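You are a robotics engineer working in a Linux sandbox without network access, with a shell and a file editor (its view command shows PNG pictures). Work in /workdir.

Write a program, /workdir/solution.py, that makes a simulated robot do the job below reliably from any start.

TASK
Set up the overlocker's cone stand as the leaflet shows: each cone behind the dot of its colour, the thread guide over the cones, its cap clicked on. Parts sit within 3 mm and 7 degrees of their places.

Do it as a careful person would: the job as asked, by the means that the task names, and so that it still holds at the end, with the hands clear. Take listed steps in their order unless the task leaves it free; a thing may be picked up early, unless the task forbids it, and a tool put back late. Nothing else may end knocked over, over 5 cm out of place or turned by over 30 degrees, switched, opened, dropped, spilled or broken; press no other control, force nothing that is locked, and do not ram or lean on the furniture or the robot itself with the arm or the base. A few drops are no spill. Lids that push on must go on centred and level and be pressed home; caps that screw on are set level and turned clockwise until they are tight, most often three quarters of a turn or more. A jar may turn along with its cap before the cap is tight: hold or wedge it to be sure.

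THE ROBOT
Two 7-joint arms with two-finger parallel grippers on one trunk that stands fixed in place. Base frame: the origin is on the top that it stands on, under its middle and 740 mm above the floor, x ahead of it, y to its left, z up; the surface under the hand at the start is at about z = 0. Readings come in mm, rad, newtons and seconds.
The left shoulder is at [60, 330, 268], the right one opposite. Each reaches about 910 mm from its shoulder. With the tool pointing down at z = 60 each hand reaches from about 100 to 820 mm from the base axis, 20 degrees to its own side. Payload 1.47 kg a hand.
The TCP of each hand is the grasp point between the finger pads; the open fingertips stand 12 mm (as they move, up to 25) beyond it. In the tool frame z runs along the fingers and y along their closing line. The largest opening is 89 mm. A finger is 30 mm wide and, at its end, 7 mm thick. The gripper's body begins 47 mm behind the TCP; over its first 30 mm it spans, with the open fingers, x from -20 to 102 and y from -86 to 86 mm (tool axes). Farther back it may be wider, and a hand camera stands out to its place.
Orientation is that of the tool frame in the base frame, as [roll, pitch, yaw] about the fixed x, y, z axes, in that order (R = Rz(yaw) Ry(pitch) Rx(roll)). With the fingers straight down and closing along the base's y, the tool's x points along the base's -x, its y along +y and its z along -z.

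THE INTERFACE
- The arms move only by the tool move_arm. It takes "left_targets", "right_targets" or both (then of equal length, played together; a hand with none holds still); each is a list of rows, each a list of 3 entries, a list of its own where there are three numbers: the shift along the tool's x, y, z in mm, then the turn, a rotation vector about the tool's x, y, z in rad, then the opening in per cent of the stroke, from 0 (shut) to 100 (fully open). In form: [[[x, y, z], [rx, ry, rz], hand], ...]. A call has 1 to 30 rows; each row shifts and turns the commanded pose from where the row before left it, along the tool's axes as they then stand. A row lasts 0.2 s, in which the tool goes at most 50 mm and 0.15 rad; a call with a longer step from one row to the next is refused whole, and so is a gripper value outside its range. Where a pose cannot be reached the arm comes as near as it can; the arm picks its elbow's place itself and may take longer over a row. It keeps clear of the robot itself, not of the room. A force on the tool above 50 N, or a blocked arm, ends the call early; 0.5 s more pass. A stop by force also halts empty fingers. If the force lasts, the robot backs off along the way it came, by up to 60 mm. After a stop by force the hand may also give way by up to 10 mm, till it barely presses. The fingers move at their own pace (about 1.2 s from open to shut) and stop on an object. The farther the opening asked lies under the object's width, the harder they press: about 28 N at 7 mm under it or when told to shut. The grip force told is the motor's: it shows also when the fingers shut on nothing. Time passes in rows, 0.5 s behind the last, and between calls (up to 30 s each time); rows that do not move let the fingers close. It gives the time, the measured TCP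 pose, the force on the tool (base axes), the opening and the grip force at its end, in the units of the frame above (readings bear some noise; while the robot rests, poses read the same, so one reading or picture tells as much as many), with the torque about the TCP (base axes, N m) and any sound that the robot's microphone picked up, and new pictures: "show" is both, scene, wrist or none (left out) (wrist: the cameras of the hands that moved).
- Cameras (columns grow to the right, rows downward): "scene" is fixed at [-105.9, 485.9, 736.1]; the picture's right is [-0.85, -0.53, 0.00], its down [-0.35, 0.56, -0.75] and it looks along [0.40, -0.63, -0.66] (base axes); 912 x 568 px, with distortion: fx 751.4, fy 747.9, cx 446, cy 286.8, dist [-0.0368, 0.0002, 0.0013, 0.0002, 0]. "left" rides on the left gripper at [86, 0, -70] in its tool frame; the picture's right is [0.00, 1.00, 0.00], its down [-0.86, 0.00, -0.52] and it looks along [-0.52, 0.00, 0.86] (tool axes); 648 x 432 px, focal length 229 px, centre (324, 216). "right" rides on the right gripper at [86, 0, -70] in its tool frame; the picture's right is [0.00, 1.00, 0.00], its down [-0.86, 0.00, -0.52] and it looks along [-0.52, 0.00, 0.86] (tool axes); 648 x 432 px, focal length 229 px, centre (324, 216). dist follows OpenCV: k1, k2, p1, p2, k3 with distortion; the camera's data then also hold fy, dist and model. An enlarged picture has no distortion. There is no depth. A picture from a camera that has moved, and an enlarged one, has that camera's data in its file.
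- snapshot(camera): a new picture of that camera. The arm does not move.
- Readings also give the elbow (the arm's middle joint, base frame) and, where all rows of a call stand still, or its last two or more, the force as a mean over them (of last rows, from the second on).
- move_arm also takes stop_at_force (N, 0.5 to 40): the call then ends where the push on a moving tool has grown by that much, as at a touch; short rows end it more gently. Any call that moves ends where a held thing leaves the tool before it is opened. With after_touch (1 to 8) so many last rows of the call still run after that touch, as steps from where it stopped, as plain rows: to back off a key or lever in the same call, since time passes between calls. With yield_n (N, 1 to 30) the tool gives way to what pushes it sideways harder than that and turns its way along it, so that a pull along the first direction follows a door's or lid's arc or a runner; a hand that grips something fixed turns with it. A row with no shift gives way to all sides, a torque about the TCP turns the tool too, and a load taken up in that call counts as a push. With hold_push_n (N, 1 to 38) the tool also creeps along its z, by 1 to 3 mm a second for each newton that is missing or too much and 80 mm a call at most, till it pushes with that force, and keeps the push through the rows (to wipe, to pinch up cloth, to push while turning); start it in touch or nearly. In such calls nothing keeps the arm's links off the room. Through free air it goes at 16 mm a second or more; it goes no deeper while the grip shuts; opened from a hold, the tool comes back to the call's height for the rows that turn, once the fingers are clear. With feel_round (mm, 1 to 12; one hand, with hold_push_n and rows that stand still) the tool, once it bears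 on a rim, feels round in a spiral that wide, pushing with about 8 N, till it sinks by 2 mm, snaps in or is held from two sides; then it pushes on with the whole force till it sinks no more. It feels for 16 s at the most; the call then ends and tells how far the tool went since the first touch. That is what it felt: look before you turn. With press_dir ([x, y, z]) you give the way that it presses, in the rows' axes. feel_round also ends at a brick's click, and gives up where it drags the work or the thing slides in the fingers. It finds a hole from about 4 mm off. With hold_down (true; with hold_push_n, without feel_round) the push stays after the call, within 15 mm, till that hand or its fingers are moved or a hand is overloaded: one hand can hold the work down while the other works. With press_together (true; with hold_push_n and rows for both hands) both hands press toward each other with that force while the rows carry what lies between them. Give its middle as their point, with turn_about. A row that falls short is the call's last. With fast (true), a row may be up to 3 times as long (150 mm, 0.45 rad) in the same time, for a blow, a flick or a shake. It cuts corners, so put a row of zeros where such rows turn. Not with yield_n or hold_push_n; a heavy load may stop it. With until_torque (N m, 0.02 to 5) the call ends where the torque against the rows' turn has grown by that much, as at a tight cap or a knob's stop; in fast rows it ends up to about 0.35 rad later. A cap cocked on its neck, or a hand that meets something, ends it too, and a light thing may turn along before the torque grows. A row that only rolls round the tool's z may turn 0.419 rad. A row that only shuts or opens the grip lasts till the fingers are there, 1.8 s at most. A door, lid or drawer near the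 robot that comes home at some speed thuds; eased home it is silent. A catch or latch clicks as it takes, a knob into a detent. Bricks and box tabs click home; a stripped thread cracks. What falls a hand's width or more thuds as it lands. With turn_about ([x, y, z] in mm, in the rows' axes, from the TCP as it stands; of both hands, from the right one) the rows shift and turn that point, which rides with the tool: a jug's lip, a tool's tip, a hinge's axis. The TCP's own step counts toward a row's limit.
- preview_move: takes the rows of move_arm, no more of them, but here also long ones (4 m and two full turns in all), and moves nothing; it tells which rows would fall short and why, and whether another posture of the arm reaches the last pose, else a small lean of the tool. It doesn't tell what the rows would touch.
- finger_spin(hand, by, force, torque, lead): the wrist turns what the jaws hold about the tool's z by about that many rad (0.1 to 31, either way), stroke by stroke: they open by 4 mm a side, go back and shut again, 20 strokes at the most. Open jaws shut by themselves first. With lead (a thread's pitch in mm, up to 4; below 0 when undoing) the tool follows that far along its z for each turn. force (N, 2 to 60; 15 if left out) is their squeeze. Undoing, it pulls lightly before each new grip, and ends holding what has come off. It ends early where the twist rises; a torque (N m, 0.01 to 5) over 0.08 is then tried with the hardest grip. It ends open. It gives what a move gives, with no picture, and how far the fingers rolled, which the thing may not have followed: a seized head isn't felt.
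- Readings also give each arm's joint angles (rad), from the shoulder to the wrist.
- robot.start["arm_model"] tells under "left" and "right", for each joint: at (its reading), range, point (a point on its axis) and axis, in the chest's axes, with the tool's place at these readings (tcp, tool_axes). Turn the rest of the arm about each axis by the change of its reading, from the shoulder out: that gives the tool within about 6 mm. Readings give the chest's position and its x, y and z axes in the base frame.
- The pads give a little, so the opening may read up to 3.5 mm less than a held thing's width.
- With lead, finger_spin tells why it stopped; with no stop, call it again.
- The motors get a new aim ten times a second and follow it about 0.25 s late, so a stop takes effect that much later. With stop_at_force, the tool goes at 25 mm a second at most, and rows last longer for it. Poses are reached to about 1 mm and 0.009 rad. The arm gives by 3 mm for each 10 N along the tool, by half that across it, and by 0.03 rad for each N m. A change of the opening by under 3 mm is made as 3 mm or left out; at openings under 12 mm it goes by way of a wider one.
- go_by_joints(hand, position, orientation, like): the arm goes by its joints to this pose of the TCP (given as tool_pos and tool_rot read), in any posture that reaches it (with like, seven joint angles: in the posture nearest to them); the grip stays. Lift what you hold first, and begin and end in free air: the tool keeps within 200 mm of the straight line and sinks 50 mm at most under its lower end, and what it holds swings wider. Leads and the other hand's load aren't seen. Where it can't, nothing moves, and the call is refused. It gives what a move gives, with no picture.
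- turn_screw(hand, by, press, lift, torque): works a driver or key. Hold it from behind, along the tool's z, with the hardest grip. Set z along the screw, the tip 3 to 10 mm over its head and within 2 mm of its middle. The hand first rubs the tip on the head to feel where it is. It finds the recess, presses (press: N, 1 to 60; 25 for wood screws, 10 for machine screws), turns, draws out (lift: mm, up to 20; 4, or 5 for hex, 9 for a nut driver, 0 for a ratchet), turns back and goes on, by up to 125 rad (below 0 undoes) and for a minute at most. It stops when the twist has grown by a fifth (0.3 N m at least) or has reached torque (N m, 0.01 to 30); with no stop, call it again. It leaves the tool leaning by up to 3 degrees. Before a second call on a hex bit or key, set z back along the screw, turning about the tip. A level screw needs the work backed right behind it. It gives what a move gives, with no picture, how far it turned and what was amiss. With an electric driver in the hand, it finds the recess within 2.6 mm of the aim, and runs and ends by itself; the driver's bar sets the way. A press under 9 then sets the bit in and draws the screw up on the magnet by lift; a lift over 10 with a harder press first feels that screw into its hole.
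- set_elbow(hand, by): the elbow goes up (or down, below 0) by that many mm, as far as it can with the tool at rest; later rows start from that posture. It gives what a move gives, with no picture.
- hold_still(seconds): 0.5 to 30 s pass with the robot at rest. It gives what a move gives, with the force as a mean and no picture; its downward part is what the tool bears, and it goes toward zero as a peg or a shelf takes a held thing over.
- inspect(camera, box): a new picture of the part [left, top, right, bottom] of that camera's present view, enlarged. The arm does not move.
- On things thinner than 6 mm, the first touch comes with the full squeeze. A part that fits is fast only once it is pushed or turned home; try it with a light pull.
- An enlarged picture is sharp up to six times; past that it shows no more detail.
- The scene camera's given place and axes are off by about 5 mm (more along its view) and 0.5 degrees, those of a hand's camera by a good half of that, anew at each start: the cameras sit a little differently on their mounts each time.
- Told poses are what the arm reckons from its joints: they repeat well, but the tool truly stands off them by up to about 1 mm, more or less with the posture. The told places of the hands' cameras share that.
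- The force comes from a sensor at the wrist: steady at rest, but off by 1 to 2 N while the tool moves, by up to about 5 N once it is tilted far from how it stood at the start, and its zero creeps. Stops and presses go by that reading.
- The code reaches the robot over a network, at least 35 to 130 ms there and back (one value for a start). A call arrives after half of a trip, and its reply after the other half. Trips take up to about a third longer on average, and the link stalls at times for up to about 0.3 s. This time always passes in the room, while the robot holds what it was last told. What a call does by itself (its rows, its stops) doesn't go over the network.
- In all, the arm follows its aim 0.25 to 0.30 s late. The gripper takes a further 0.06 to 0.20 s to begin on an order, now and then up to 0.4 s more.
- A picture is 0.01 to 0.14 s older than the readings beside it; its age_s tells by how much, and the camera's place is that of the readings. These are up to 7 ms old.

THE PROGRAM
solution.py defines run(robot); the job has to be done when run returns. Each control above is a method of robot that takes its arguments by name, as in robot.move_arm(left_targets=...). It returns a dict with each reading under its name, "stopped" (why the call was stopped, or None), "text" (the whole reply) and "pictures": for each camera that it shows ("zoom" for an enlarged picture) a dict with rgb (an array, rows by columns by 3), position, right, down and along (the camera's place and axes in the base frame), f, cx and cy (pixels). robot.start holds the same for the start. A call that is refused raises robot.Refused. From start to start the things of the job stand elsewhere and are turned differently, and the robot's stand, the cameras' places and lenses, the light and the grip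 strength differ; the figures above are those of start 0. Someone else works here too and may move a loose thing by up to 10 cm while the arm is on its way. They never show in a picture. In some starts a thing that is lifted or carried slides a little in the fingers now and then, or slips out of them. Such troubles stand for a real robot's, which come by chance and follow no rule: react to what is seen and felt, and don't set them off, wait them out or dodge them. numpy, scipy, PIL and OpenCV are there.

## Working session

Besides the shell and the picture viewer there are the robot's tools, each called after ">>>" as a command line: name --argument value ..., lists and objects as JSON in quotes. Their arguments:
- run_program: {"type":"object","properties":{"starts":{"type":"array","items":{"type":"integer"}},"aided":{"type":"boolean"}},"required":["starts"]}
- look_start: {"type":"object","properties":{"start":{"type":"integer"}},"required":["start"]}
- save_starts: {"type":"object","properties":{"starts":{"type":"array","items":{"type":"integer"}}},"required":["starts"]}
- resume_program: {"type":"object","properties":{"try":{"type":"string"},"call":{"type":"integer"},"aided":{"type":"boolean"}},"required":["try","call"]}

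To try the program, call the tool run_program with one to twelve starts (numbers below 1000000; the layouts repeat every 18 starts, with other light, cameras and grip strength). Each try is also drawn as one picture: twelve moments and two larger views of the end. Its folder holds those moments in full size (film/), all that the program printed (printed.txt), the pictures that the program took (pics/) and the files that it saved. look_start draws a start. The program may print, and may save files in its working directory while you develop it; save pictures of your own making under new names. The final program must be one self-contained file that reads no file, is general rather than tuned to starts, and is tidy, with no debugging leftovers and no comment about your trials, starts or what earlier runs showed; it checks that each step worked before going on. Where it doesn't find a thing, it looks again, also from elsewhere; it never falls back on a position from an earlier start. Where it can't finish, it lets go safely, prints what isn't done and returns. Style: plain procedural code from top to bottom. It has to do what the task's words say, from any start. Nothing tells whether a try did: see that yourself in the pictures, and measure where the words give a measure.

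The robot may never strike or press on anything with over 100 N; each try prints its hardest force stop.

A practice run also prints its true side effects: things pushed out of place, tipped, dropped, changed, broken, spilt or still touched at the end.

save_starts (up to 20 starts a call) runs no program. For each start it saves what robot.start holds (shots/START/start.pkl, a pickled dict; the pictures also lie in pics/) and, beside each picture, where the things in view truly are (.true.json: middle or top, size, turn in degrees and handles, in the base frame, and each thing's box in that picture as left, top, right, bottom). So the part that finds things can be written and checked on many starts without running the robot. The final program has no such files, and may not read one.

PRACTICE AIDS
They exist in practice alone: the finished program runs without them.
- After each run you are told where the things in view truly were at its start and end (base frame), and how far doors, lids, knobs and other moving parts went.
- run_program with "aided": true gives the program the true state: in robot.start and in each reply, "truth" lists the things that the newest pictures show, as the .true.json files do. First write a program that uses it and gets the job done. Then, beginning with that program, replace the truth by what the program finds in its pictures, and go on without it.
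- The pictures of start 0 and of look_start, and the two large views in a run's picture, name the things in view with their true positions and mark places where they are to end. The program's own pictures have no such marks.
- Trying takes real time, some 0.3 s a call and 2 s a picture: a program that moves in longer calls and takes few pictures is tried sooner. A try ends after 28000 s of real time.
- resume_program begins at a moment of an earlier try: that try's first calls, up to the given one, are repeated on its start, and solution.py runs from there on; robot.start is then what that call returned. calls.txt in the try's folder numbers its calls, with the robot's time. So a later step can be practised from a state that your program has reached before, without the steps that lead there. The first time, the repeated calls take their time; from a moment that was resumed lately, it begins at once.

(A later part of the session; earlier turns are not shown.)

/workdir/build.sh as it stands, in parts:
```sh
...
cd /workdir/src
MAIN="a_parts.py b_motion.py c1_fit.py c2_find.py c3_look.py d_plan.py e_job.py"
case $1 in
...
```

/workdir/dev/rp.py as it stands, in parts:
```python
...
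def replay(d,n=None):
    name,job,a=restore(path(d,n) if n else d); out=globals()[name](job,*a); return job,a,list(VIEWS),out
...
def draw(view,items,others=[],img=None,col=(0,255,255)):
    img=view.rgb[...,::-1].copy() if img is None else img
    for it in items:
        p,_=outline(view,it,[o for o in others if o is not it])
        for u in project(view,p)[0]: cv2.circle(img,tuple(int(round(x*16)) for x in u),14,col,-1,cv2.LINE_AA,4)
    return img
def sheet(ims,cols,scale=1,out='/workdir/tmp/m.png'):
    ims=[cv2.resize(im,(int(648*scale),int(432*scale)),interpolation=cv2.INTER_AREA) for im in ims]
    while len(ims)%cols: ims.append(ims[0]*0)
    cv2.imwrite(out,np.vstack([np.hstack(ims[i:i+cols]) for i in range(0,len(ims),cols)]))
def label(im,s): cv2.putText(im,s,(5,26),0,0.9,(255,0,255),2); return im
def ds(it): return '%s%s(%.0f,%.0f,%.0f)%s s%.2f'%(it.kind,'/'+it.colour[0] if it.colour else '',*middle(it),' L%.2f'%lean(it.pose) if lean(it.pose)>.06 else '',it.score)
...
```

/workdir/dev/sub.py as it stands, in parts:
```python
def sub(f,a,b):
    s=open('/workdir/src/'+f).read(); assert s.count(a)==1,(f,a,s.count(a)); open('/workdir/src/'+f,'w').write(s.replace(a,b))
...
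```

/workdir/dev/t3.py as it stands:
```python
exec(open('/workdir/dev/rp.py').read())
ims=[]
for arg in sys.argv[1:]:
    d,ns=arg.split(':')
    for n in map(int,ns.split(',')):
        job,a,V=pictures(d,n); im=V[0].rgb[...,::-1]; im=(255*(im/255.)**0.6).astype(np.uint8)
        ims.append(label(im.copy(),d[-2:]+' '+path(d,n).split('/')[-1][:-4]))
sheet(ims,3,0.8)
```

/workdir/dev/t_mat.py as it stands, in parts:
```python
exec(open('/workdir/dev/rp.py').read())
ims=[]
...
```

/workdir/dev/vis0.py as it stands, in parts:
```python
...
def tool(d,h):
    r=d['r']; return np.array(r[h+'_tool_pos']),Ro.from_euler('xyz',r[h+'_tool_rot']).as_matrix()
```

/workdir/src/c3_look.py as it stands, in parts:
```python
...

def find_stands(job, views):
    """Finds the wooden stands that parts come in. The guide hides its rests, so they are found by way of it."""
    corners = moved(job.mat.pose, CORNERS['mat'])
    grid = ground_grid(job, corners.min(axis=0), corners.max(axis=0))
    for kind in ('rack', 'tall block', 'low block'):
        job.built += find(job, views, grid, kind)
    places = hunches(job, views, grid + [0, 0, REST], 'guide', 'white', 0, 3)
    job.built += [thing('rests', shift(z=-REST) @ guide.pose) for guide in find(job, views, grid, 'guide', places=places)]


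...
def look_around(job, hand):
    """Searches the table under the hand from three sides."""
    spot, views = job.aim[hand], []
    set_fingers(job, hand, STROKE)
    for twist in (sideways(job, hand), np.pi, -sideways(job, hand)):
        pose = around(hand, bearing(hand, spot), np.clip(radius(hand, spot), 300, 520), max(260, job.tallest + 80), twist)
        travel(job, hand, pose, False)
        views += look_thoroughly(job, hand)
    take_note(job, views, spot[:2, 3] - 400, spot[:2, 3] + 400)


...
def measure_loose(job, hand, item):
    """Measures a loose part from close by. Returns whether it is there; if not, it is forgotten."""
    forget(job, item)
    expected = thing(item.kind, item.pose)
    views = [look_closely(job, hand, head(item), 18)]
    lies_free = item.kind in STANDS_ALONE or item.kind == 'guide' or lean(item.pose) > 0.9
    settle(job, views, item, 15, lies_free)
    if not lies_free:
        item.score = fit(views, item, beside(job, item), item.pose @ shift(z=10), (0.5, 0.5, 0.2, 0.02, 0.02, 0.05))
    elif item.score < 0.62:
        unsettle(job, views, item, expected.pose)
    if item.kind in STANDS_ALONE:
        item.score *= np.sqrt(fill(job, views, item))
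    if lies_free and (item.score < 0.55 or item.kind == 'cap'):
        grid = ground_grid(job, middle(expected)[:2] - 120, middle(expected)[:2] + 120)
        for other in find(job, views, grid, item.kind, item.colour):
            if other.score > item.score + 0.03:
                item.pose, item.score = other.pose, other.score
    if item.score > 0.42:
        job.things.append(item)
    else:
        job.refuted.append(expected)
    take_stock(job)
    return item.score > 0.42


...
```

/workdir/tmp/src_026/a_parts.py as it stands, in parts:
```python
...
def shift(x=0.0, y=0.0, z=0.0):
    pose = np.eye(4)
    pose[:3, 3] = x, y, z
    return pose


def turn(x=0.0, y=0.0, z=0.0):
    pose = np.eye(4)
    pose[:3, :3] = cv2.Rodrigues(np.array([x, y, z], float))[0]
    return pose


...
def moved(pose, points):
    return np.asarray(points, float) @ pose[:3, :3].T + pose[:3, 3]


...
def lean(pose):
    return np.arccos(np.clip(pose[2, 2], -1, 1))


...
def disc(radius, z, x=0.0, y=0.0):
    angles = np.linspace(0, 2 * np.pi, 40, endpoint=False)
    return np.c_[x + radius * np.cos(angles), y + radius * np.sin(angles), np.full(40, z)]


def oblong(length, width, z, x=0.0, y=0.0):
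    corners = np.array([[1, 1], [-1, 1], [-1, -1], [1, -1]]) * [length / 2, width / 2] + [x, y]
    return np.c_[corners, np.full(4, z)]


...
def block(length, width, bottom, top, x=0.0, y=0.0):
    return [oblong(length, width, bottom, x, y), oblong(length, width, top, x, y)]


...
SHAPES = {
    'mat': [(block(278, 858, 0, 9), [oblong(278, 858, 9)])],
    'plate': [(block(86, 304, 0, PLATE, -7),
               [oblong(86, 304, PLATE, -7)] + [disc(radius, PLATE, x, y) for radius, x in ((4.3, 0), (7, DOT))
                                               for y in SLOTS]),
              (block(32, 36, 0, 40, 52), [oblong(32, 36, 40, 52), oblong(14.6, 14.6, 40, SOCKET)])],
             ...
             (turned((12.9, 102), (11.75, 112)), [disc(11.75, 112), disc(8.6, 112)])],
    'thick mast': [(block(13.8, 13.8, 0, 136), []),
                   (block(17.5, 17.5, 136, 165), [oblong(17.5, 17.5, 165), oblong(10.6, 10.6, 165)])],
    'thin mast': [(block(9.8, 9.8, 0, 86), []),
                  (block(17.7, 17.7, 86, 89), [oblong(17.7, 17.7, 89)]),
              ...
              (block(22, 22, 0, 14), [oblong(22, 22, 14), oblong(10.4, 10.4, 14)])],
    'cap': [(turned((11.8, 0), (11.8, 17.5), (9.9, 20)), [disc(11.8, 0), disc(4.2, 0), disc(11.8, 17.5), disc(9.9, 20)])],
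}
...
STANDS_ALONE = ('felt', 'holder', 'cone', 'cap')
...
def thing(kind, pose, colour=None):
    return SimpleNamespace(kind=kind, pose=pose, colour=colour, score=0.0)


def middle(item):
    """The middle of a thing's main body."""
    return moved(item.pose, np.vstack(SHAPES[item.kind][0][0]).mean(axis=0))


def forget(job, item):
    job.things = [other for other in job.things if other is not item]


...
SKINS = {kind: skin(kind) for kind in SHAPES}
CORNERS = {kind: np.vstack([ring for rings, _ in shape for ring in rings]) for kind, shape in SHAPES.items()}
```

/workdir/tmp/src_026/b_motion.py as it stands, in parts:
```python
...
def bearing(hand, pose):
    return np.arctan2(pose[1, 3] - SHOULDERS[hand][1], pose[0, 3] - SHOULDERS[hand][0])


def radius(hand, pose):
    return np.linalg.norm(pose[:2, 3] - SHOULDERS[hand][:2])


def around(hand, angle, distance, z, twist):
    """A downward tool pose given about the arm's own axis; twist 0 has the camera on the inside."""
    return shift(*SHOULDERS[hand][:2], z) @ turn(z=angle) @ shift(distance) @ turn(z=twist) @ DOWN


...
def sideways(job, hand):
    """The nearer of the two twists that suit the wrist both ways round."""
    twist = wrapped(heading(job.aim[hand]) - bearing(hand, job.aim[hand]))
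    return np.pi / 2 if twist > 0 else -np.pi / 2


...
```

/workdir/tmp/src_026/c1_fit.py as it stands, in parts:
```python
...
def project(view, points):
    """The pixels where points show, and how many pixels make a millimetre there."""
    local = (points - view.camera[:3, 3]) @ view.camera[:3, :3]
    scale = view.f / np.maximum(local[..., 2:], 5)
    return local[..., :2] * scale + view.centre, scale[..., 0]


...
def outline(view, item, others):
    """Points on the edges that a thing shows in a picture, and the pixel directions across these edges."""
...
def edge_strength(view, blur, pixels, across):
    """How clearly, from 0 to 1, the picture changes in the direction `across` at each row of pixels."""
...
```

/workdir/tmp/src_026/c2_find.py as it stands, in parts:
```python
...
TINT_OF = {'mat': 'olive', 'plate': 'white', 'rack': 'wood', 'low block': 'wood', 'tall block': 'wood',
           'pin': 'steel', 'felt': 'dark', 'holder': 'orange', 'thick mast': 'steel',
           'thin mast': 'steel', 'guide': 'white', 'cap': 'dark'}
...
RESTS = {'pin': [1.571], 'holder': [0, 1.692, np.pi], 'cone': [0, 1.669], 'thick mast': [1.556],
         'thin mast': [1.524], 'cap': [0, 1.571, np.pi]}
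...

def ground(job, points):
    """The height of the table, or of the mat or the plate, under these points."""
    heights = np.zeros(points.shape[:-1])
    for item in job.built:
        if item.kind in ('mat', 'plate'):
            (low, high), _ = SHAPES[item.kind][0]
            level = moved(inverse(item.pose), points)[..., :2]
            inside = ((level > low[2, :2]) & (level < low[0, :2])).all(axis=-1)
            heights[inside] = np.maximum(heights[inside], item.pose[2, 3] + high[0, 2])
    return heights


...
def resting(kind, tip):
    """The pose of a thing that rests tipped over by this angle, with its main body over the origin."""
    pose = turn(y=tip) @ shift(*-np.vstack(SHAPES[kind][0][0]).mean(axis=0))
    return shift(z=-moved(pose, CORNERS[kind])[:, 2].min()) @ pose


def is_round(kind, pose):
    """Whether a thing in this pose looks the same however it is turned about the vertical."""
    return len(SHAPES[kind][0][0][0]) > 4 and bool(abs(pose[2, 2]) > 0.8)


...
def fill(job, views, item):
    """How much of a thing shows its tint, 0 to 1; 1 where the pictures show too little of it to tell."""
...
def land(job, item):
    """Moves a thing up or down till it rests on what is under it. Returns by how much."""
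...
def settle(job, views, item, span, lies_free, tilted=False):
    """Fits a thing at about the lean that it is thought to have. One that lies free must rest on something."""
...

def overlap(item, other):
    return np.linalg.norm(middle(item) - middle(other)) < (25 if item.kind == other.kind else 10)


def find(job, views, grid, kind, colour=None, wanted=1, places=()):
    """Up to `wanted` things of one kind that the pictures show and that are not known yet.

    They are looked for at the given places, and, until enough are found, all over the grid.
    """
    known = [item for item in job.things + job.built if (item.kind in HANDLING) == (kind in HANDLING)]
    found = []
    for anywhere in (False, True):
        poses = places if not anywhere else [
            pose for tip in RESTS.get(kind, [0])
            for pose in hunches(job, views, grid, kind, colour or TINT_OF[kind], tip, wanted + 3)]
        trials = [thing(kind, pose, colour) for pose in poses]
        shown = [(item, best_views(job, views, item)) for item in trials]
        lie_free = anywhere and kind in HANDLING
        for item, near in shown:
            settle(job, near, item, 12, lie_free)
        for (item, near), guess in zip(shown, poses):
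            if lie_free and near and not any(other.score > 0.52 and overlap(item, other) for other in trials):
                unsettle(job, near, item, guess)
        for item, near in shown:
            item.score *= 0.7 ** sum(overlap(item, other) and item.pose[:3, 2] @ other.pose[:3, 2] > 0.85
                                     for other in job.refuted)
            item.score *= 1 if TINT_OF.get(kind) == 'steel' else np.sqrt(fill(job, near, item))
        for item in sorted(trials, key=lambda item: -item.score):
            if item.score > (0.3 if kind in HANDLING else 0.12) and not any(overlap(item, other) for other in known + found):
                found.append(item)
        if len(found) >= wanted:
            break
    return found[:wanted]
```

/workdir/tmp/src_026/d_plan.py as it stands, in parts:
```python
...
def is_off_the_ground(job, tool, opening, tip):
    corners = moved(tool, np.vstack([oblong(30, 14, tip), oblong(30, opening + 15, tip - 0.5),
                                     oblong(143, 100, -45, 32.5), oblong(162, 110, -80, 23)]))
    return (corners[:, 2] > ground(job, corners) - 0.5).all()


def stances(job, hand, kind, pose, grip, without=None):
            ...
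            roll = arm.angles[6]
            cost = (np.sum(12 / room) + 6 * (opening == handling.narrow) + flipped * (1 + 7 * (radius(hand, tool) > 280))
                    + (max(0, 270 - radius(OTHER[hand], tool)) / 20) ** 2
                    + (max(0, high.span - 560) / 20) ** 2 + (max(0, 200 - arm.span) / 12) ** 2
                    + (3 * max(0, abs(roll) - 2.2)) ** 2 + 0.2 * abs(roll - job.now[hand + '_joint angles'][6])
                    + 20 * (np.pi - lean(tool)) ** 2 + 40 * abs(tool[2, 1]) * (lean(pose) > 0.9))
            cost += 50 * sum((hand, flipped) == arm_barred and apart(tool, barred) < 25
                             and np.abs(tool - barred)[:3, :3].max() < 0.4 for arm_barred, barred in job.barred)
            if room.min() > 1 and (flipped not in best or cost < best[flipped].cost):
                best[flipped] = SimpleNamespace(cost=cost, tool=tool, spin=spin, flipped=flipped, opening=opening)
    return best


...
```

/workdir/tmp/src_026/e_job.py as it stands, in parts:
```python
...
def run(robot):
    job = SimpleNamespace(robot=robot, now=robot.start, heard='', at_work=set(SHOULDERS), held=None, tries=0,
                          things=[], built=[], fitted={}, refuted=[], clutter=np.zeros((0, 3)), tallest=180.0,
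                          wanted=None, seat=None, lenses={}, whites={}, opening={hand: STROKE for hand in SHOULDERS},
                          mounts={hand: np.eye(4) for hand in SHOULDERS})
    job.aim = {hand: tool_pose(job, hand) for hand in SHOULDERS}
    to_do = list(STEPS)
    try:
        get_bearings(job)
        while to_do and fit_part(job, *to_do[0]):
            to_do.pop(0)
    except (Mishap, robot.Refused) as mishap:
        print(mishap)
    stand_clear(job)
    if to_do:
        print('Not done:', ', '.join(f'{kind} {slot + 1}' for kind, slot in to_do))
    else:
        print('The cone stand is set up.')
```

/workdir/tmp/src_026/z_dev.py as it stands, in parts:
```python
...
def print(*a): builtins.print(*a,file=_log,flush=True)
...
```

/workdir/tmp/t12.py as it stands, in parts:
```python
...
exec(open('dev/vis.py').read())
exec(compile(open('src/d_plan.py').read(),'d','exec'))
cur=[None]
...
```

View /workdir/tmp/m.png

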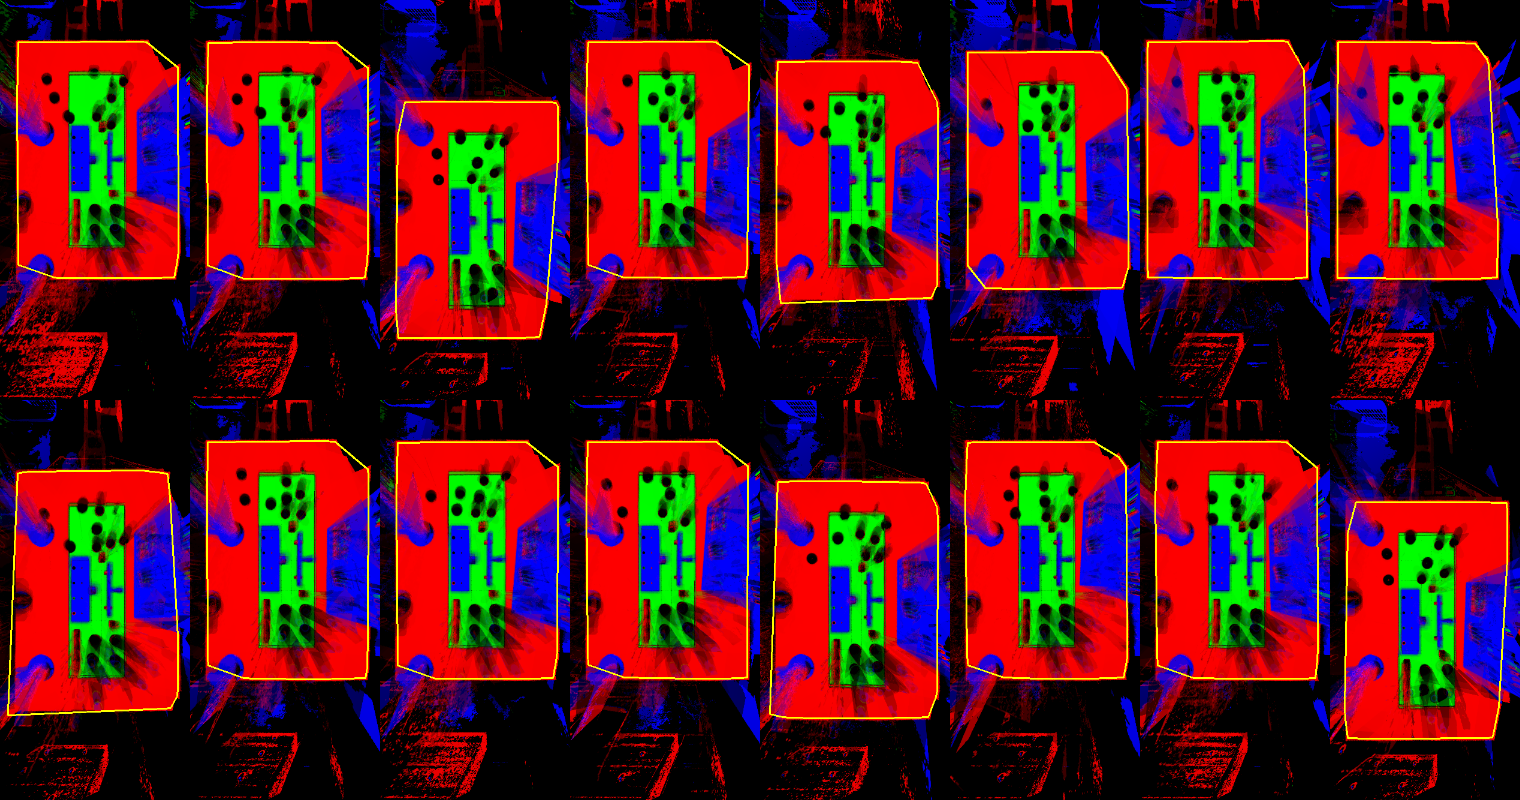

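```bash
cd /workdir && export OMP_NUM_THREADS=1 OPENBLAS_NUM_THREADS=1 && cat > tmp/e.py <<'EOF'
exec(open('dev/sub.py').read())
# masts' chamfer, cap's hole
sub('a_parts.py',"'thick mast': [(block(13.8, 13.8, 0, 136), []),","'thick mast': [([oblong(11.2, 11.2, 0)] + block(13.8, 13.8, 3, 136), []),")
sub('a_parts.py',"'thin mast': [(block(9.8, 9.8, 0, 86), []),","'thin mast': [([oblong(7.2, 7.2, 0)] + block(9.8, 9.8, 3, 86), []),")
sub('a_parts.py',"disc(4.2, 0)","disc(5.6, 0)")
sub('a_parts.py',"    return moved(item.pose, np.vstack(SHAPES[item.kind][0][0]).mean(axis=0))","    return moved(item.pose, MIDDLES[item.kind])")
sub('a_parts.py',"for kind, shape in SHAPES.items()}\n","for kind, shape in SHAPES.items()}\nMIDDLES = {kind: (shape[0][0][0] + shape[0][0][-1]).mean(axis=0) / 2 for kind, shape in SHAPES.items()}\n")
sub('c2_find.py',"shift(*-np.vstack(SHAPES[kind][0][0]).mean(axis=0))","shift(*-MIDDLES[kind])")
# ground with a margin
sub('c2_find.py','''def ground(job, points):
    """The height of the table, or of the mat or the plate, under these points."""''','''def ground(job, points, margin=0.0):
    """The height of the table, or of the mat or the plate, under these points or within a margin of them."""''')
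sub('c2_find.py',"((level > low[2, :2]) & (level < low[0, :2]))","((level > low[2, :2] - margin) & (level < low[0, :2] + margin))")
sub('d_plan.py',"ground(job, corners) - 0.5","ground(job, corners, 2.5) - 0.5")
# wall
sub('c3_look.py',"    find_stands(job, views)\n    take_note","    job.wall = job.table[..., 0].max()\n    find_stands(job, views)\n    take_note")
sub('c3_look.py',"""    for twist in (sideways(job, hand), np.pi, -sideways(job, hand)):
        pose = around(hand, bearing(hand, spot), np.clip(radius(hand, spot), 300, 520), max(260, job.tallest + 80), twist)
""","""    distance = np.clip(radius(hand, spot), 300, job.wall - 220)
    for twist in (sideways(job, hand), np.pi, -sideways(job, hand)):
        pose = around(hand, bearing(hand, spot), distance, max(260, job.tallest + 80), twist)
""")
sub('d_plan.py',"            if room.min() > 1 and (flipped","            has_room = room.min() > 1 and max(tool[0, 3], arm.wrist[0] - 50) < job.wall - 140\n            if has_room and (flipped")
sub('c2_find.py',"""            item.score *= 1 if TINT_OF""","""            item.score *= 1 if cv2.pointPolygonTest(job.table, middle(item)[:2], True) > 25 else 0.5
            item.score *= 1 if TINT_OF""")
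sub('e_job.py',"wanted=None, seat=None,","wanted=None, seat=None, wall=None,")
EOF
python3 tmp/e.py; cat >> dev/rp.py <<'EOF'
_restore1=restore
def restore(f):
    name,job,a=_restore1(f)
    if name!='get_bearings' and not getattr(job,'wall',None): job.wall=job.plate.pose[0,3]+481; job.mat.pose=job.plate.pose@shift(75,0,0); job.mat.pose[2,3]=0
    return name,job,a
EOF
grep -v '^   #' runs/027_start79/log.txt | sed -n '/== cap/,$p' | cut -c1-220 | head -40; echo; grep -v '^   #' runs/027_start75/log.txt | sed -n '/== cap/,$p' | cut -c1-220 | head -12; grep -h get_bearings runs/027_start75/log.txt | cut -c1-900; python3 dev/t3.py 027_start79:123,138,141,143 027_start80:118
```

```text
== cap 0 real 1554 cpu 91
 take cap(563,-798,16) L0.35 s0.44 right cost 77 flip False stop [ 431.9 -521.6    7.8] L0.0 toollean 0.49 pitch 0.80
  v120 look_again [0s] -cap(563,-798,16) L0.35 s0.44
  v121 survey [21s] +cap(426,-647,13) s0.37
 take cap(426,-647,13) s0.37 right cost 10 flip False put toollean 0.00 pitch -0.00
  v122 look_again [0s] 
  v123 measure_loose [2s] cap(427,-648,13) s0.49 d [ 1.4 -0.7  0. ] r [ 0.2 -0.1 -0. ] True
  v124 measure_grip [0s] d [-1.6  0.  -5.4] r [0.  0.6 0. ] s0.60
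  v125 measure_seat [0s] d [-2.4  0.3 -0. ] r [1.1 1.5 0. ] s['0.64']
  v126 measure_grip [0s] d [-1.6 -0.1  1.6] r [ 0.  -0.5 -0. ] s0.61
  v127 measure_seat [0s] d [-2.7 -0.1 -0. ] r [-0.1 -1.2  0. ] s['0.63']
cap 1: it does not go into its seat
  v128 measure_grip [0s] d [ 0.9  0.2 -0.7] r [-0.  -0.1  0. ] s0.59
  v129 measure_seat [0s] d [ 0.4 -0.9 -0. ] r [-0.7  1.4 -0.1] s['0.58']
  v130 measure_grip [0s] d [-0.2  0.   0.4] r [ 0.  -0.2 -0. ] s0.59
  v131 measure_seat [0s] d [ 0.  -0.7 -0. ] r [-0.1 -0.4  0. ] s['0.57']
cap 1: it does not go into its seat
  v132 measure_grip [0s] d [ 1.  -0.1 -0.9] r [ 0.   0.6 -0. ] s0.64
  v133 measure_seat [0s] d [ 0.9  0.5 -0. ] r [-2.  -1.8  0. ] s['0.60']
  v134 measure_grip [0s] d [0.1 0.  0.6] r [-0.   0.4 -0. ] s0.62
  v135 measure_seat [0s] d [ 0.2  0.8 -0. ] r [-0.5 -1.2  0.1] s['0.66']
cap 1: it does not go into its seat
  v136 measure_grip [0s] d [-0.6 -0.1  0.4] r [ 0.   0.9 -0. ] s0.61
 take cap(427,-648,13) s0.00 right cost 3 flip False put toollean 0.00 pitch -0.00
  v137 look_again [0s] 
  v138 measure_loose [1s] cap(427,-651,14) L0.11 s0.48 d [0.1 3.1 1.3] r [ -3.6 -10.3  -0. ] True
cap 1: the fingers did not close on it as they should
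  v139 look_around [0s] 
 take cap(427,-651,14) L0.11 s0.48 right cost 4 flip False put toollean 0.11 pitch -0.00
  v140 look_again [0s] 
  v141 measure_loose [1s] cap(425,-650,12) L1.53 s0.58 d [-9.6 -1.2 11.5] r [  1.  163.5   7.4] True
 take cap(425,-650,12) L1.53 s0.58 right cost 146 flip False stop [ 398.2 -566.7   20.2] L1.6 toollean 0.32 pitch -1.85
  v142 look_again [0s] 
  v143 measure_loose [0s] cap(424,-650,12) L1.59 s0.58 d [-0.3  0.9  0.6] r [0.9 5.4 0.2] True
cap 1: the fingers met something on the way down
  v144 look_around [0s] 
 take cap(424,-650,12) L1.59 s0.58 right cost 194 flip False stop [ 398.2 -566.7   20.2] L1.6 toollean 0.26 pitch -1.85
  v145 look_again [0s] 
  v146 measure_loose [0s] cap(424,-650,12) L1.59 s0.58 d [-0.  -0.1 -0. ] r [ 0.4  0.2 -0. ] True
cap 1: the fingers met something on the way down

== cap 0 real 1278 cpu 81
 take cap(553,-797,17) L0.51 s0.51 right cost 76 flip False stop [ 432.5 -474.7    9. ] L0.0 toollean 0.42 pitch 0.80
  v113 look_again [1s] -cap(553,-797,17) L0.51 s0.51 +cap(753,-603,15) L1.22 s0.33
 take cap(753,-603,15) L1.22 s0.33 right cost 152 flip False stop [ 423.8 -400.7   20.8] L1.6 toollean 0.63 pitch 1.85
cap 1: the arm met something on its way
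  v114 look_around [0s] 
 take cap(753,-603,15) L1.22 s0.33 right cost 151 flip False stop [ 432.6 -397.1   20.8] L1.6 toollean 0.63 pitch -1.85
  v115 look_again [0s] 
cap 1: the hand met something on its way
  v116 look_around [0s] 
 take cap(753,-603,15) L1.22 s0.33 right cost 201 flip False stop [ 423.8 -400.7   20.8] L1.6 toollean 0.63 pitch 1.85
cap 1: the arm met something on its way
  v001 get_bearings [57s] +cone/r(322,45,63) s0.56 +cone/b(421,145,63) s0.54 +cone/g(323,145,63) s0.57 +cone/y(422,45,63) s0.51 +holder(326,-432,33) s0.63 +holder(399,-528,33) s0.62 +holder(403,-428,33) s0.54 +holder(331,-596,29) L0.27 s0.44 +guide(387,-200,27) s0.61 +felt(109,-623,5) s0.64 +felt(253,-474,14) s0.58 +felt(332,-503,14) s0.57 +felt(127,-494,5) s0.55 +thick mast(406,-35,77) s0.44 +thin mast(357,-354,52) s0.43 +pin(232,69,58) s0.57 +pin(233,120,58) s0.52 +pin(232,18,59) s0.51 +pin(233,172,58) s0.50 +cap(553,-797,17) L0.51 s0.51 BUILT mat(332,-84,4) s0.49 plate(250,-200,20) s0.54 rack(232,96,19) s0.52 tall block(406,-34,24) s0.45 low block(357,-355,21) s0.60 rests(437,-200,15) s0.00 ('red', 'blue', 'green', 'yellow') {'left': array([0.5, 0.7, 2.1]), 'right': array([ 0. , -1.3,  8.5])}
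```

View /workdir/tmp/m.png

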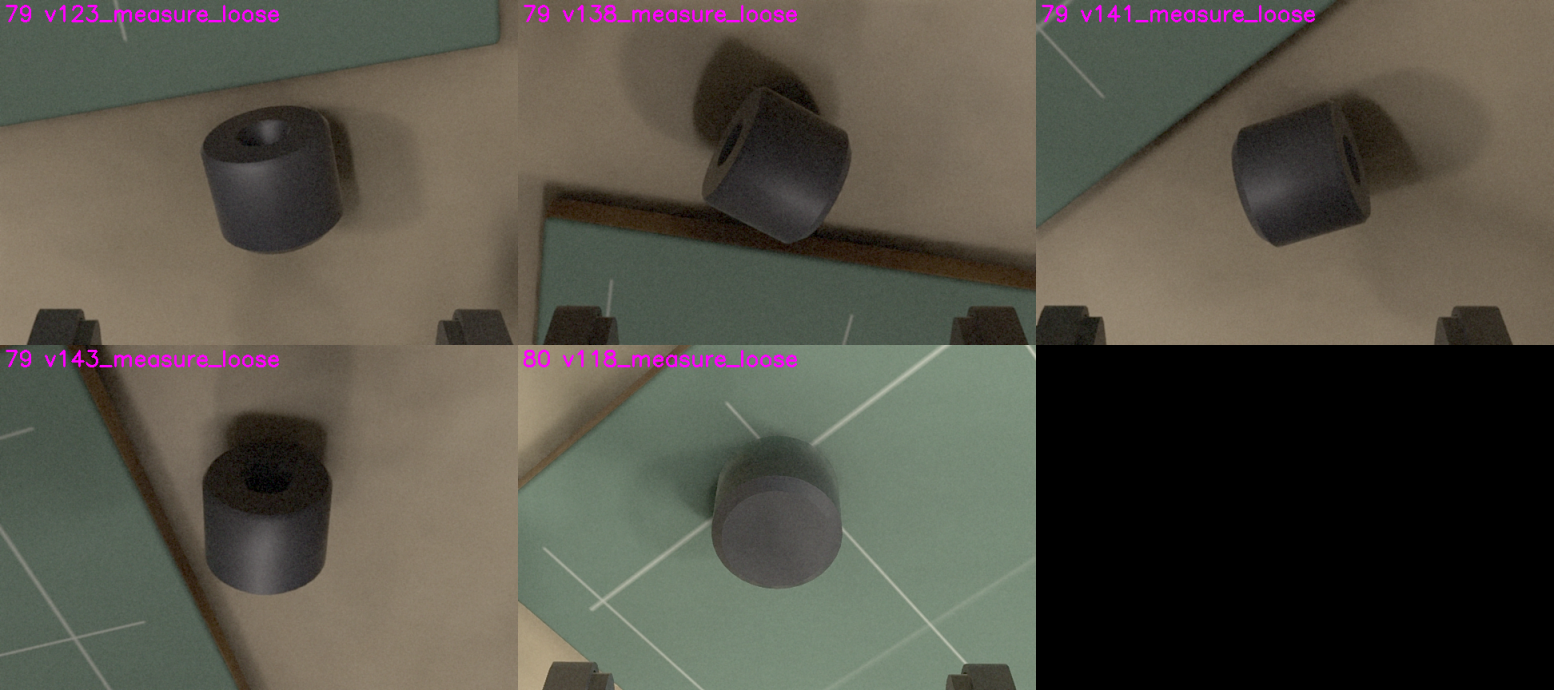

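```bash
cd /workdir && export OMP_NUM_THREADS=1 OPENBLAS_NUM_THREADS=1 && cat > tmp/e.py <<'EOF'
exec(open('dev/sub.py').read())
sub('c2_find.py','def overlap(item, other):','''def rethink(job, views, item):
    """Tries all the ways in which a stubby thing can rest where it is, and takes the one that fits best."""
    spot = shift(*middle(item)[:2])
    for rest in (resting(item.kind, tip) for tip in RESTS[item.kind]):
        for yaw in [0] if is_round(item.kind, rest) else np.arange(16) * np.pi / 8:
            trial = thing(item.kind, spot @ turn(z=yaw) @ rest)
            land(job, trial)
            settle(job, views, trial, 10, True)
            if trial.score > item.score:
                item.pose, item.score = trial.pose, trial.score


def overlap(item, other):''')
sub('c3_look.py','''    if item.kind in STANDS_ALONE:
        item.score *= np.sqrt(fill(job, views, item))
    if lies_free and (item.score < 0.55 or item.kind == 'cap'):
''','''    if item.kind == 'cap' or item.kind == 'holder' and item.score < 0.55:
        rethink(job, views, item)
    if item.kind in STANDS_ALONE:
        item.score *= np.sqrt(fill(job, views, item))
    if lies_free and item.score < 0.55:
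''')
EOF
python3 tmp/e.py; cat > dev/t_cap.py <<'EOF'
exec(open('/workdir/dev/rp.py').read())
kind=sys.argv[1]; ims=[]; name=sys.argv[2]
for f in sorted(sum([glob.glob(f'/workdir/runs/{r}_*/v*_{name}.pkl') for r in sys.argv[3:]],[])):
    _,job,a=restore(f)
    if job.wanted[0]!=kind: continue
    if len(ims)>=20: break
    t=time.time(); job,a,V,out=replay(f); it=a[1]
    print(f[14:33],ds(it),out,'%.1fs'%(time.time()-t))
    im=(255*(V[0].rgb[...,::-1]/255.)**0.6).astype(np.uint8).copy()
    ims.append(label(draw(V[0],[it],[it],im),f[23:30]+' %.2f L%.1f'%(it.score,lean(it.pose))))
sheet(ims,5,.55)
EOF
python3 dev/t_cap.py cap measure_loose 025 027_start74/../027 2>&1 | tail -30
```

```text
025_start63/v103_me cap(405,-578,19) s0.67 True 0.8s
025_start65/v110_me cap(405,-343,14) L0.50 s0.64 True 1.0s
025_start66/v125_me cap(425,-592,17) s0.67 True 0.8s
025_start69/v102_me cap(424,-542,21) s0.65 True 0.8s
025_start69/v117_me cap(426,-541,20) s0.65 True 0.8s
025_start72/v109_me cap(375,-591,19) s0.61 True 0.8s
027_start74/../027_ cap(424,-440,18) s0.65 True 0.8s
027_start74/../027_ cap(443,-561,23) s0.56 True 0.9s
027_start74/../027_ cap(423,-430,16) s0.55 True 1.1s
027_start74/../027_ cap(427,-647,12) L1.57 s0.58 True 1.3s
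027_start74/../027_ cap(428,-650,12) L1.56 s0.55 True 1.1s
027_start74/../027_ cap(427,-651,12) L1.57 s0.57 True 1.3s
027_start74/../027_ cap(425,-650,10) s0.52 True 1.0s
027_start74/../027_ cap(426,-651,12) L1.57 s0.52 True 1.0s
027_start74/../027_ cap(427,-651,12) L1.57 s0.56 True 0.8s
027_start74/../027_ cap(426,-651,12) L1.54 s0.54 True 1.0s
027_start74/../027_ cap(425,-650,10) s0.53 True 0.9s
027_start74/../027_ cap(426,-651,12) L1.59 s0.57 True 0.9s
027_start74/../027_ cap(425,-651,10) s0.50 True 1.0s
027_start74/../027_ cap(425,-651,10) s0.53 True 1.0s
```

View /workdir/tmp/m.png

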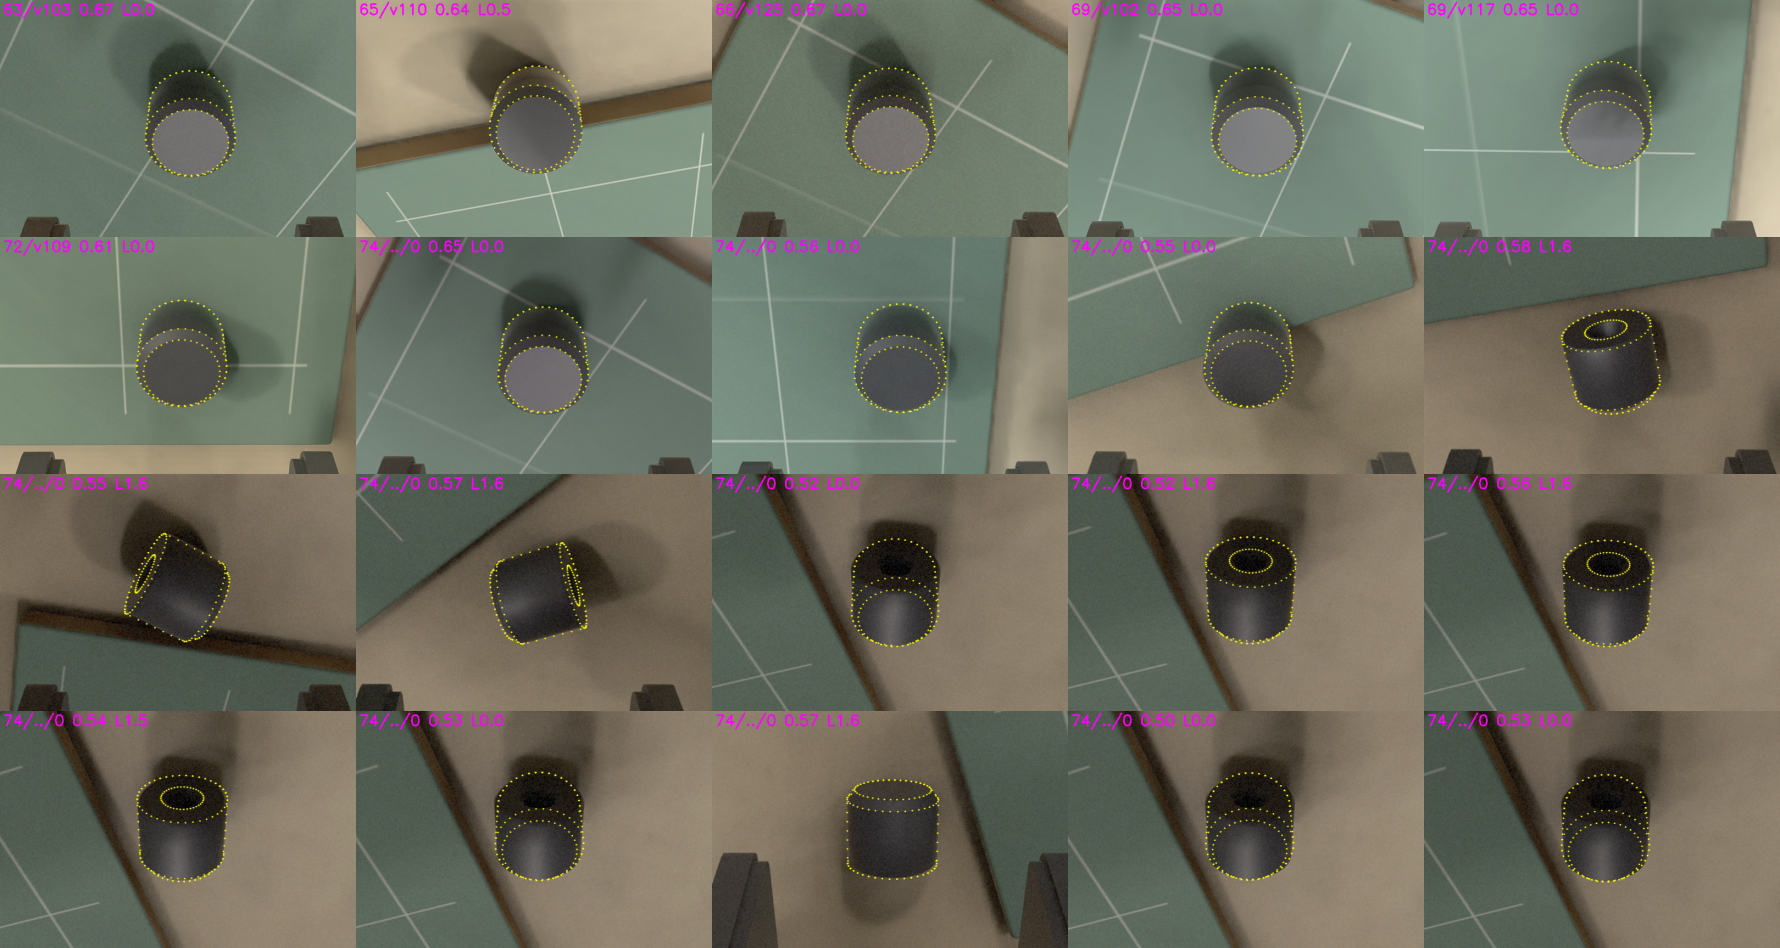

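```bash
cd /workdir && export OMP_NUM_THREADS=1 OPENBLAS_NUM_THREADS=1 && cat > tmp/a.py <<'EOF'
exec(open('/workdir/dev/rp.py').read())
def sharp(v,it,others,mm):
    p,a=outline(v,it,others); px,sc=project(v,p)
    return edge_strength(v,mm*np.median(sc),px[:,None],a).mean()
n=0
for f in sorted(sum([glob.glob(f'/workdir/runs/{r}_*/v*_measure_loose.pkl') for r in ('025','027')],[])):
    _,job,a=restore(f)
    if job.wanted[0]!='cap': continue
    n+=1
    if n>21: break
    job,a,V,out=replay(f); item=a[1]; forget(job,item); spot=shift(*middle(item)[:2]); res=[]
    for tip in RESTS['cap']:
        rest=resting('cap',tip); R=[]
        for yaw in [0] if is_round(item.kind, rest) else np.arange(16) * np.pi / 8:
            t=thing('cap',spot@turn(z=yaw)@rest); land(job,t); settle(job,V,t,10,True)
            if t.score>0: R.append([t.score]+[sharp(V[0],t,[],mm) for mm in(.25,.4,.6)])
        res.append(np.max(R,axis=0) if R else np.zeros(4))
    print(f[14:33],*[(r*100).round() for r in res])
EOF
python3 tmp/a.py
```

```text
025_start63/v103_me [71. 73. 74. 75.] [50. 51. 55. 60.] [55. 54. 54. 55.]
025_start65/v110_me [0. 0. 0. 0.] [46. 44. 49. 54.] [45. 43. 46. 47.]
025_start66/v125_me [70. 71. 73. 72.] [51. 49. 56. 59.] [56. 54. 54. 53.]
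025_start69/v102_me [67. 71. 71. 71.] [44. 48. 52. 56.] [43. 47. 49. 50.]
025_start69/v117_me [66. 70. 72. 73.] [42. 47. 54. 57.] [43. 47. 51. 54.]
025_start72/v109_me [62. 69. 72. 73.] [44. 48. 55. 59.] [53. 54. 56. 57.]
027_start74/v129_me [68. 72. 72. 71.] [46. 48. 51. 55.] [54. 57. 56. 55.]
027_start76/v129_me [58. 66. 70. 72.] [46. 50. 55. 59.] [44. 47. 51. 53.]
027_start78/v120_me [57. 65. 70. 72.] [46. 46. 53. 58.] [55. 55. 58. 59.]
027_start79/v123_me [52. 52. 58. 63.] [61. 63. 70. 72.] [48. 41. 44. 48.]
027_start79/v138_me [48. 43. 47. 50.] [62. 63. 66. 66.] [45. 37. 43. 46.]
027_start79/v141_me [46. 40. 45. 52.] [61. 62. 66. 64.] [40. 30. 36. 42.]
027_start79/v143_me [58. 59. 66. 71.] [60. 60. 67. 70.] [51. 52. 61. 65.]
027_start79/v146_me [59. 61. 67. 73.] [60. 60. 67. 71.] [52. 51. 60. 65.]
027_start79/v149_me [59. 59. 68. 73.] [61. 62. 68. 71.] [54. 52. 60. 65.]
027_start79/v152_me [58. 61. 69. 73.] [60. 60. 65. 70.] [53. 53. 59. 64.]
027_start79/v155_me [60. 60. 68. 73.] [60. 58. 65. 69.] [54. 49. 57. 63.]
027_start79/v158_me [45. 43. 53. 60.] [59. 57. 64. 69.] [43. 38. 45. 51.]
027_start79/v160_me [56. 59. 66. 72.] [62. 62. 70. 73.] [54. 52. 60. 63.]
027_start79/v163_me [60. 58. 67. 71.] [61. 61. 68. 71.] [53. 52. 58. 65.]
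027_start79/v166_me [60. 60. 68. 72.] [61. 60. 66. 70.] [52. 51. 60. 65.]
```

```bash
cd /workdir && for d in runs/02[1-7]_*; do [ -f $d/log.txt ] && awk -v d=$(basename $d) '/INJECTED/{inj=1} /slipped out/{ if(!inj) print d, prev2 "\n      " prev "\n      " $0; inj=0} /^   #/{prev2=prev; prev=$0}' $d/log.txt; done | cut -c1-170; for k in pin felt holder cone 'thick' 'thin' guide cap; do echo -n "$k "; cat runs/02[1-7]_*/log.txt | grep -c "^ take $k"; done
```

```text
021_start53    #280 421s r m [ 232.8 -479.4   33.9] F [-0.1  0.1  1.4] w 48.9 10.1    
         #281 422s r m [ 232.5 -479.5   46.1] F [0.  0.  0.3] w 49.1 0.1 [12]  stopped in row 3 (right hand): the held thing left the tool; the commanded pose is now the 
      felt 2: it slipped out of the fingers
022_start54    #238 342s r m [ 189.2 -492.4   70.4] F [-0.3  0.2 -0.4] w 47.6 5.4    
         #239 345s r m [ 189.8 -492.8   45.1] F [0.1 0.7 2.8] w 45.2 0.2 [3]  stopped in row 10 (right hand): the held thing left the tool; the commanded pose is now th 
      felt 3: it slipped out of the fingers
022_start54    #266 389s r m [  38.9 -582.    25.4] F [0.6 0.7 0.7] w 50.0 2.6    
         #267 391s r m [  38.9 -582.1   53.2] F [ 0.2  0.3 -0.4] w 49.3 0.1 [12]  stopped in row 6 (right hand): the held thing left the tool; the commanded pose is now t
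      felt 3: it slipped out of the fingers
022_start54    #297 438s r J [ 279.3 -423.3  253.6] F [ 0.1  0.7 -0.1] w 50.0 2.3  [-0.1 -0.3 -0.3  2.3  3.1 -1.2  0.1]  
         #298 440s r J [ 261.3 -224.5  254.3] F [ 0.3  0.1 -0.2] w 49.0 0.1  [ 0.8 -0.3 -0.2  2.3  3.1 -1.2  1.2] stopped (right hand): the held thing left the tool; the 
      felt 3: it slipped out of the fingers
022_start56    #251 381s r m [ 265.5 -343.4   33.8] F [-2.7 -0.7  7.2] w 44.6 14.5    
         #252 381s r m [ 265.5 -343.2   36.6] F [-0.3 -0.4 -0.3] w 50.0 7.6 [12]  stopped in row 1 (right hand): the held thing left the tool; the commanded pose is now t
      felt 3: it slipped out of the fingers
022_start56    #252 381s r m [ 265.5 -343.2   36.6] F [-0.3 -0.4 -0.3] w 50.0 7.6 [12]  stopped in row 1 (right hand): the held thing left the tool; the commanded pose is
         #253 383s r m [ 265.8 -343.9  147. ] F [-0.6 -0.4  0.1] w 49.0 0.0   stopped in row 3 (right hand): the held thing left the tool; the commanded pose is now the 
      felt 3: it slipped out of the fingers
022_start56    #280 423s r m [ 264.  -342.1   34.7] F [-0.5 -0.5 -0.1] w 47.9 15.7    
         #281 424s r m [ 263.7 -342.1   40.1] F [-0.9 -0.6  0. ] w 50.4 5.1 [12]  stopped in row 2 (right hand): the held thing left the tool; the commanded pose is now t
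      felt 3: it slipped out of the fingers
022_start56    #334 487s r m [ 231.4 -375.8   34. ] F [-1.1  0.   1.2] w 48.2 10.9    
         #335 488s r m [ 231.4 -375.9   44.7] F [-0.8 -0.4  0. ] w 49.0 0.0 [12]  stopped in row 3 (right hand): the held thing left the tool; the commanded pose is now t
      felt 4: it slipped out of the fingers
022_start56    #381 541s r m [317.6 -36.2 252.8] F [-0.5 -0.5 -0.3] w 50.0 2.6    
         #388 546s r J [ 242.2 -368.9  261.9] F [-0.6 -0.6 -0.1] w 49.0 0.1  [ 0.1 -0.5 -0.2  2.4  3.  -1.2  1.6] stopped (right hand): the held thing left the tool; the 
      felt 4: it slipped out of the fingers
022_start57    #260 388s r J [ 344.7 -324.3  253.4] F [-0.1  0.3 -0.1] w 49.5 3.1  [ 0.6 -0.1 -0.5  2.1  3.1 -1.2  1.2]  
         #261 390s r J [ 328.8 -199.9  252.2] F [-1.9  5.1 -0.3] w 48.3 0.0  [ 1.3 -0.1 -0.8  2.1  3.1 -1.2  1.7] stopped (right hand): the held thing left the tool; the 
      felt 4: it slipped out of the fingers
022_start57    #310 452s r J [256.4 -85.7 253.1] F [ 0.1  0.4 -0.3] w 48.9 0.0  [ 0.9 -0.6  0.   2.5  0.   1.2 -0.3]  
         #311 453s r m [256.7 -86.2 246.1] F [-0.2  0.6  0. ] w 48.9 0.1   stopped in row 1 (right hand): the held thing left the tool; the commanded pose is now the {'he
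      felt 4: it slipped out of the fingers
025_start64    #178 266s r m [ 336.  -652.3  254.3] F [0.  0.5 0.3] w 50.0 2.3    
         #179 270s r J [ 316.4 -367.6  276.8] F [0.3 1.  0.8] w 48.2 0.0  [ 0.  -0.2 -0.1  2.1  3.1 -1.2 -0.8] stopped (right hand): the held thing left the tool; the com
      felt 1: it slipped out of the fingers
025_start68    #176 278s r m [  96.8 -467.    25.3] F [-0.4 -0.5  0.9] w 47.4 17.8    
         #177 279s r m [  96.9 -466.9   29.4] F [ 0.5 -0.5 -0.6] w 53.3 1.0 [12]  stopped in row 2 (right hand): the held thing left the tool; the commanded pose is now t
      felt 1: it slipped out of the fingers
025_start68    #301 455s r m [ 231.4 -357.1   35.2] F [ 0.4 -0.5  0.4] w 48.8 8.7    
         #302 456s r m [ 231.5 -357.1   42.8] F [ 0.6 -0.3 -0.6] w 58.5 0.1 [12]  stopped in row 2 (right hand): the held thing left the tool; the commanded pose is now t
      felt 4: it slipped out of the fingers
025_start68    #633 911s r m [ 438.9 -100.3  351.4] F [-0.1 -0.5 -1.2] w 21.8 28.1    
         #634 913s r J [335.1 -94.5 356.6] F [-0.1 -0.4 -0.2] w 0.0 22.3  [ 0.7 -0.4  0.   2.1  0.   1.5 -2.4] stopped (right hand): the held thing left the tool; the com
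      guide 1: it slipped out of the fingers
025_start72    #489 694s r m [371.9 145.2 135.1] F [ 0.3  0.7 -1.5] w 45.6 27.3 [12]   
         #491 696s r m [371.8 144.5 279.4] F [ 0.6  0.8 -0.7] w 0.0 12.8   stopped in row 4 (right hand): the held thing left the tool; the commanded pose is now the 
      cone 2: it slipped out of the fingers
025_start73    #245 341s r J [ 317.4 -486.1  253.3] F [ 0.2  0.1 -0.1] w 49.9 2.3  [-0.5  0.1  0.   1.9  3.  -1.3  1. ]  
         #246 343s r J [ 319.4 -290.1  253.4] F [-0.4  0.   0.6] w 48.9 0.0  [ 0.3 -0.1  0.   2.1  3.  -1.2  1.3] stopped (right hand): the held thing left the tool; the 
      felt 3: it slipped out of the fingers
025_start73    #331 446s r m [ 178.9 -429.    33.9] F [-0.7  0.4  0.9] w 49.9 2.6    
         #332 447s r m [ 178.6 -428.9   51. ] F [-0.6  0.6 -0.1] w 48.4 0.1 [12]  stopped in row 4 (right hand): the held thing left the tool; the commanded pose is now t
      felt 4: it slipped out of the fingers
027_start77    #198 292s r J [ 214.3 -486.1  253.6] F [-0.6  0.3 -0.2] w 49.5 2.4  [-0.5 -0.4 -0.2  2.3  3.  -1.2 -1.3]  
         #199 294s r J [ 256.4 -313.2  254. ] F [-0.2 -0.2  0.1] w 48.8 0.2  [ 0.4 -0.4 -0.2  2.4  3.  -1.2 -1.5] stopped (right hand): the held thing left the tool; the 
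      felt 1: it slipped out of the fingers
pin 144
felt 204
holder 259
cone 62
thick 14
thin 23
guide 14
cap 82
```

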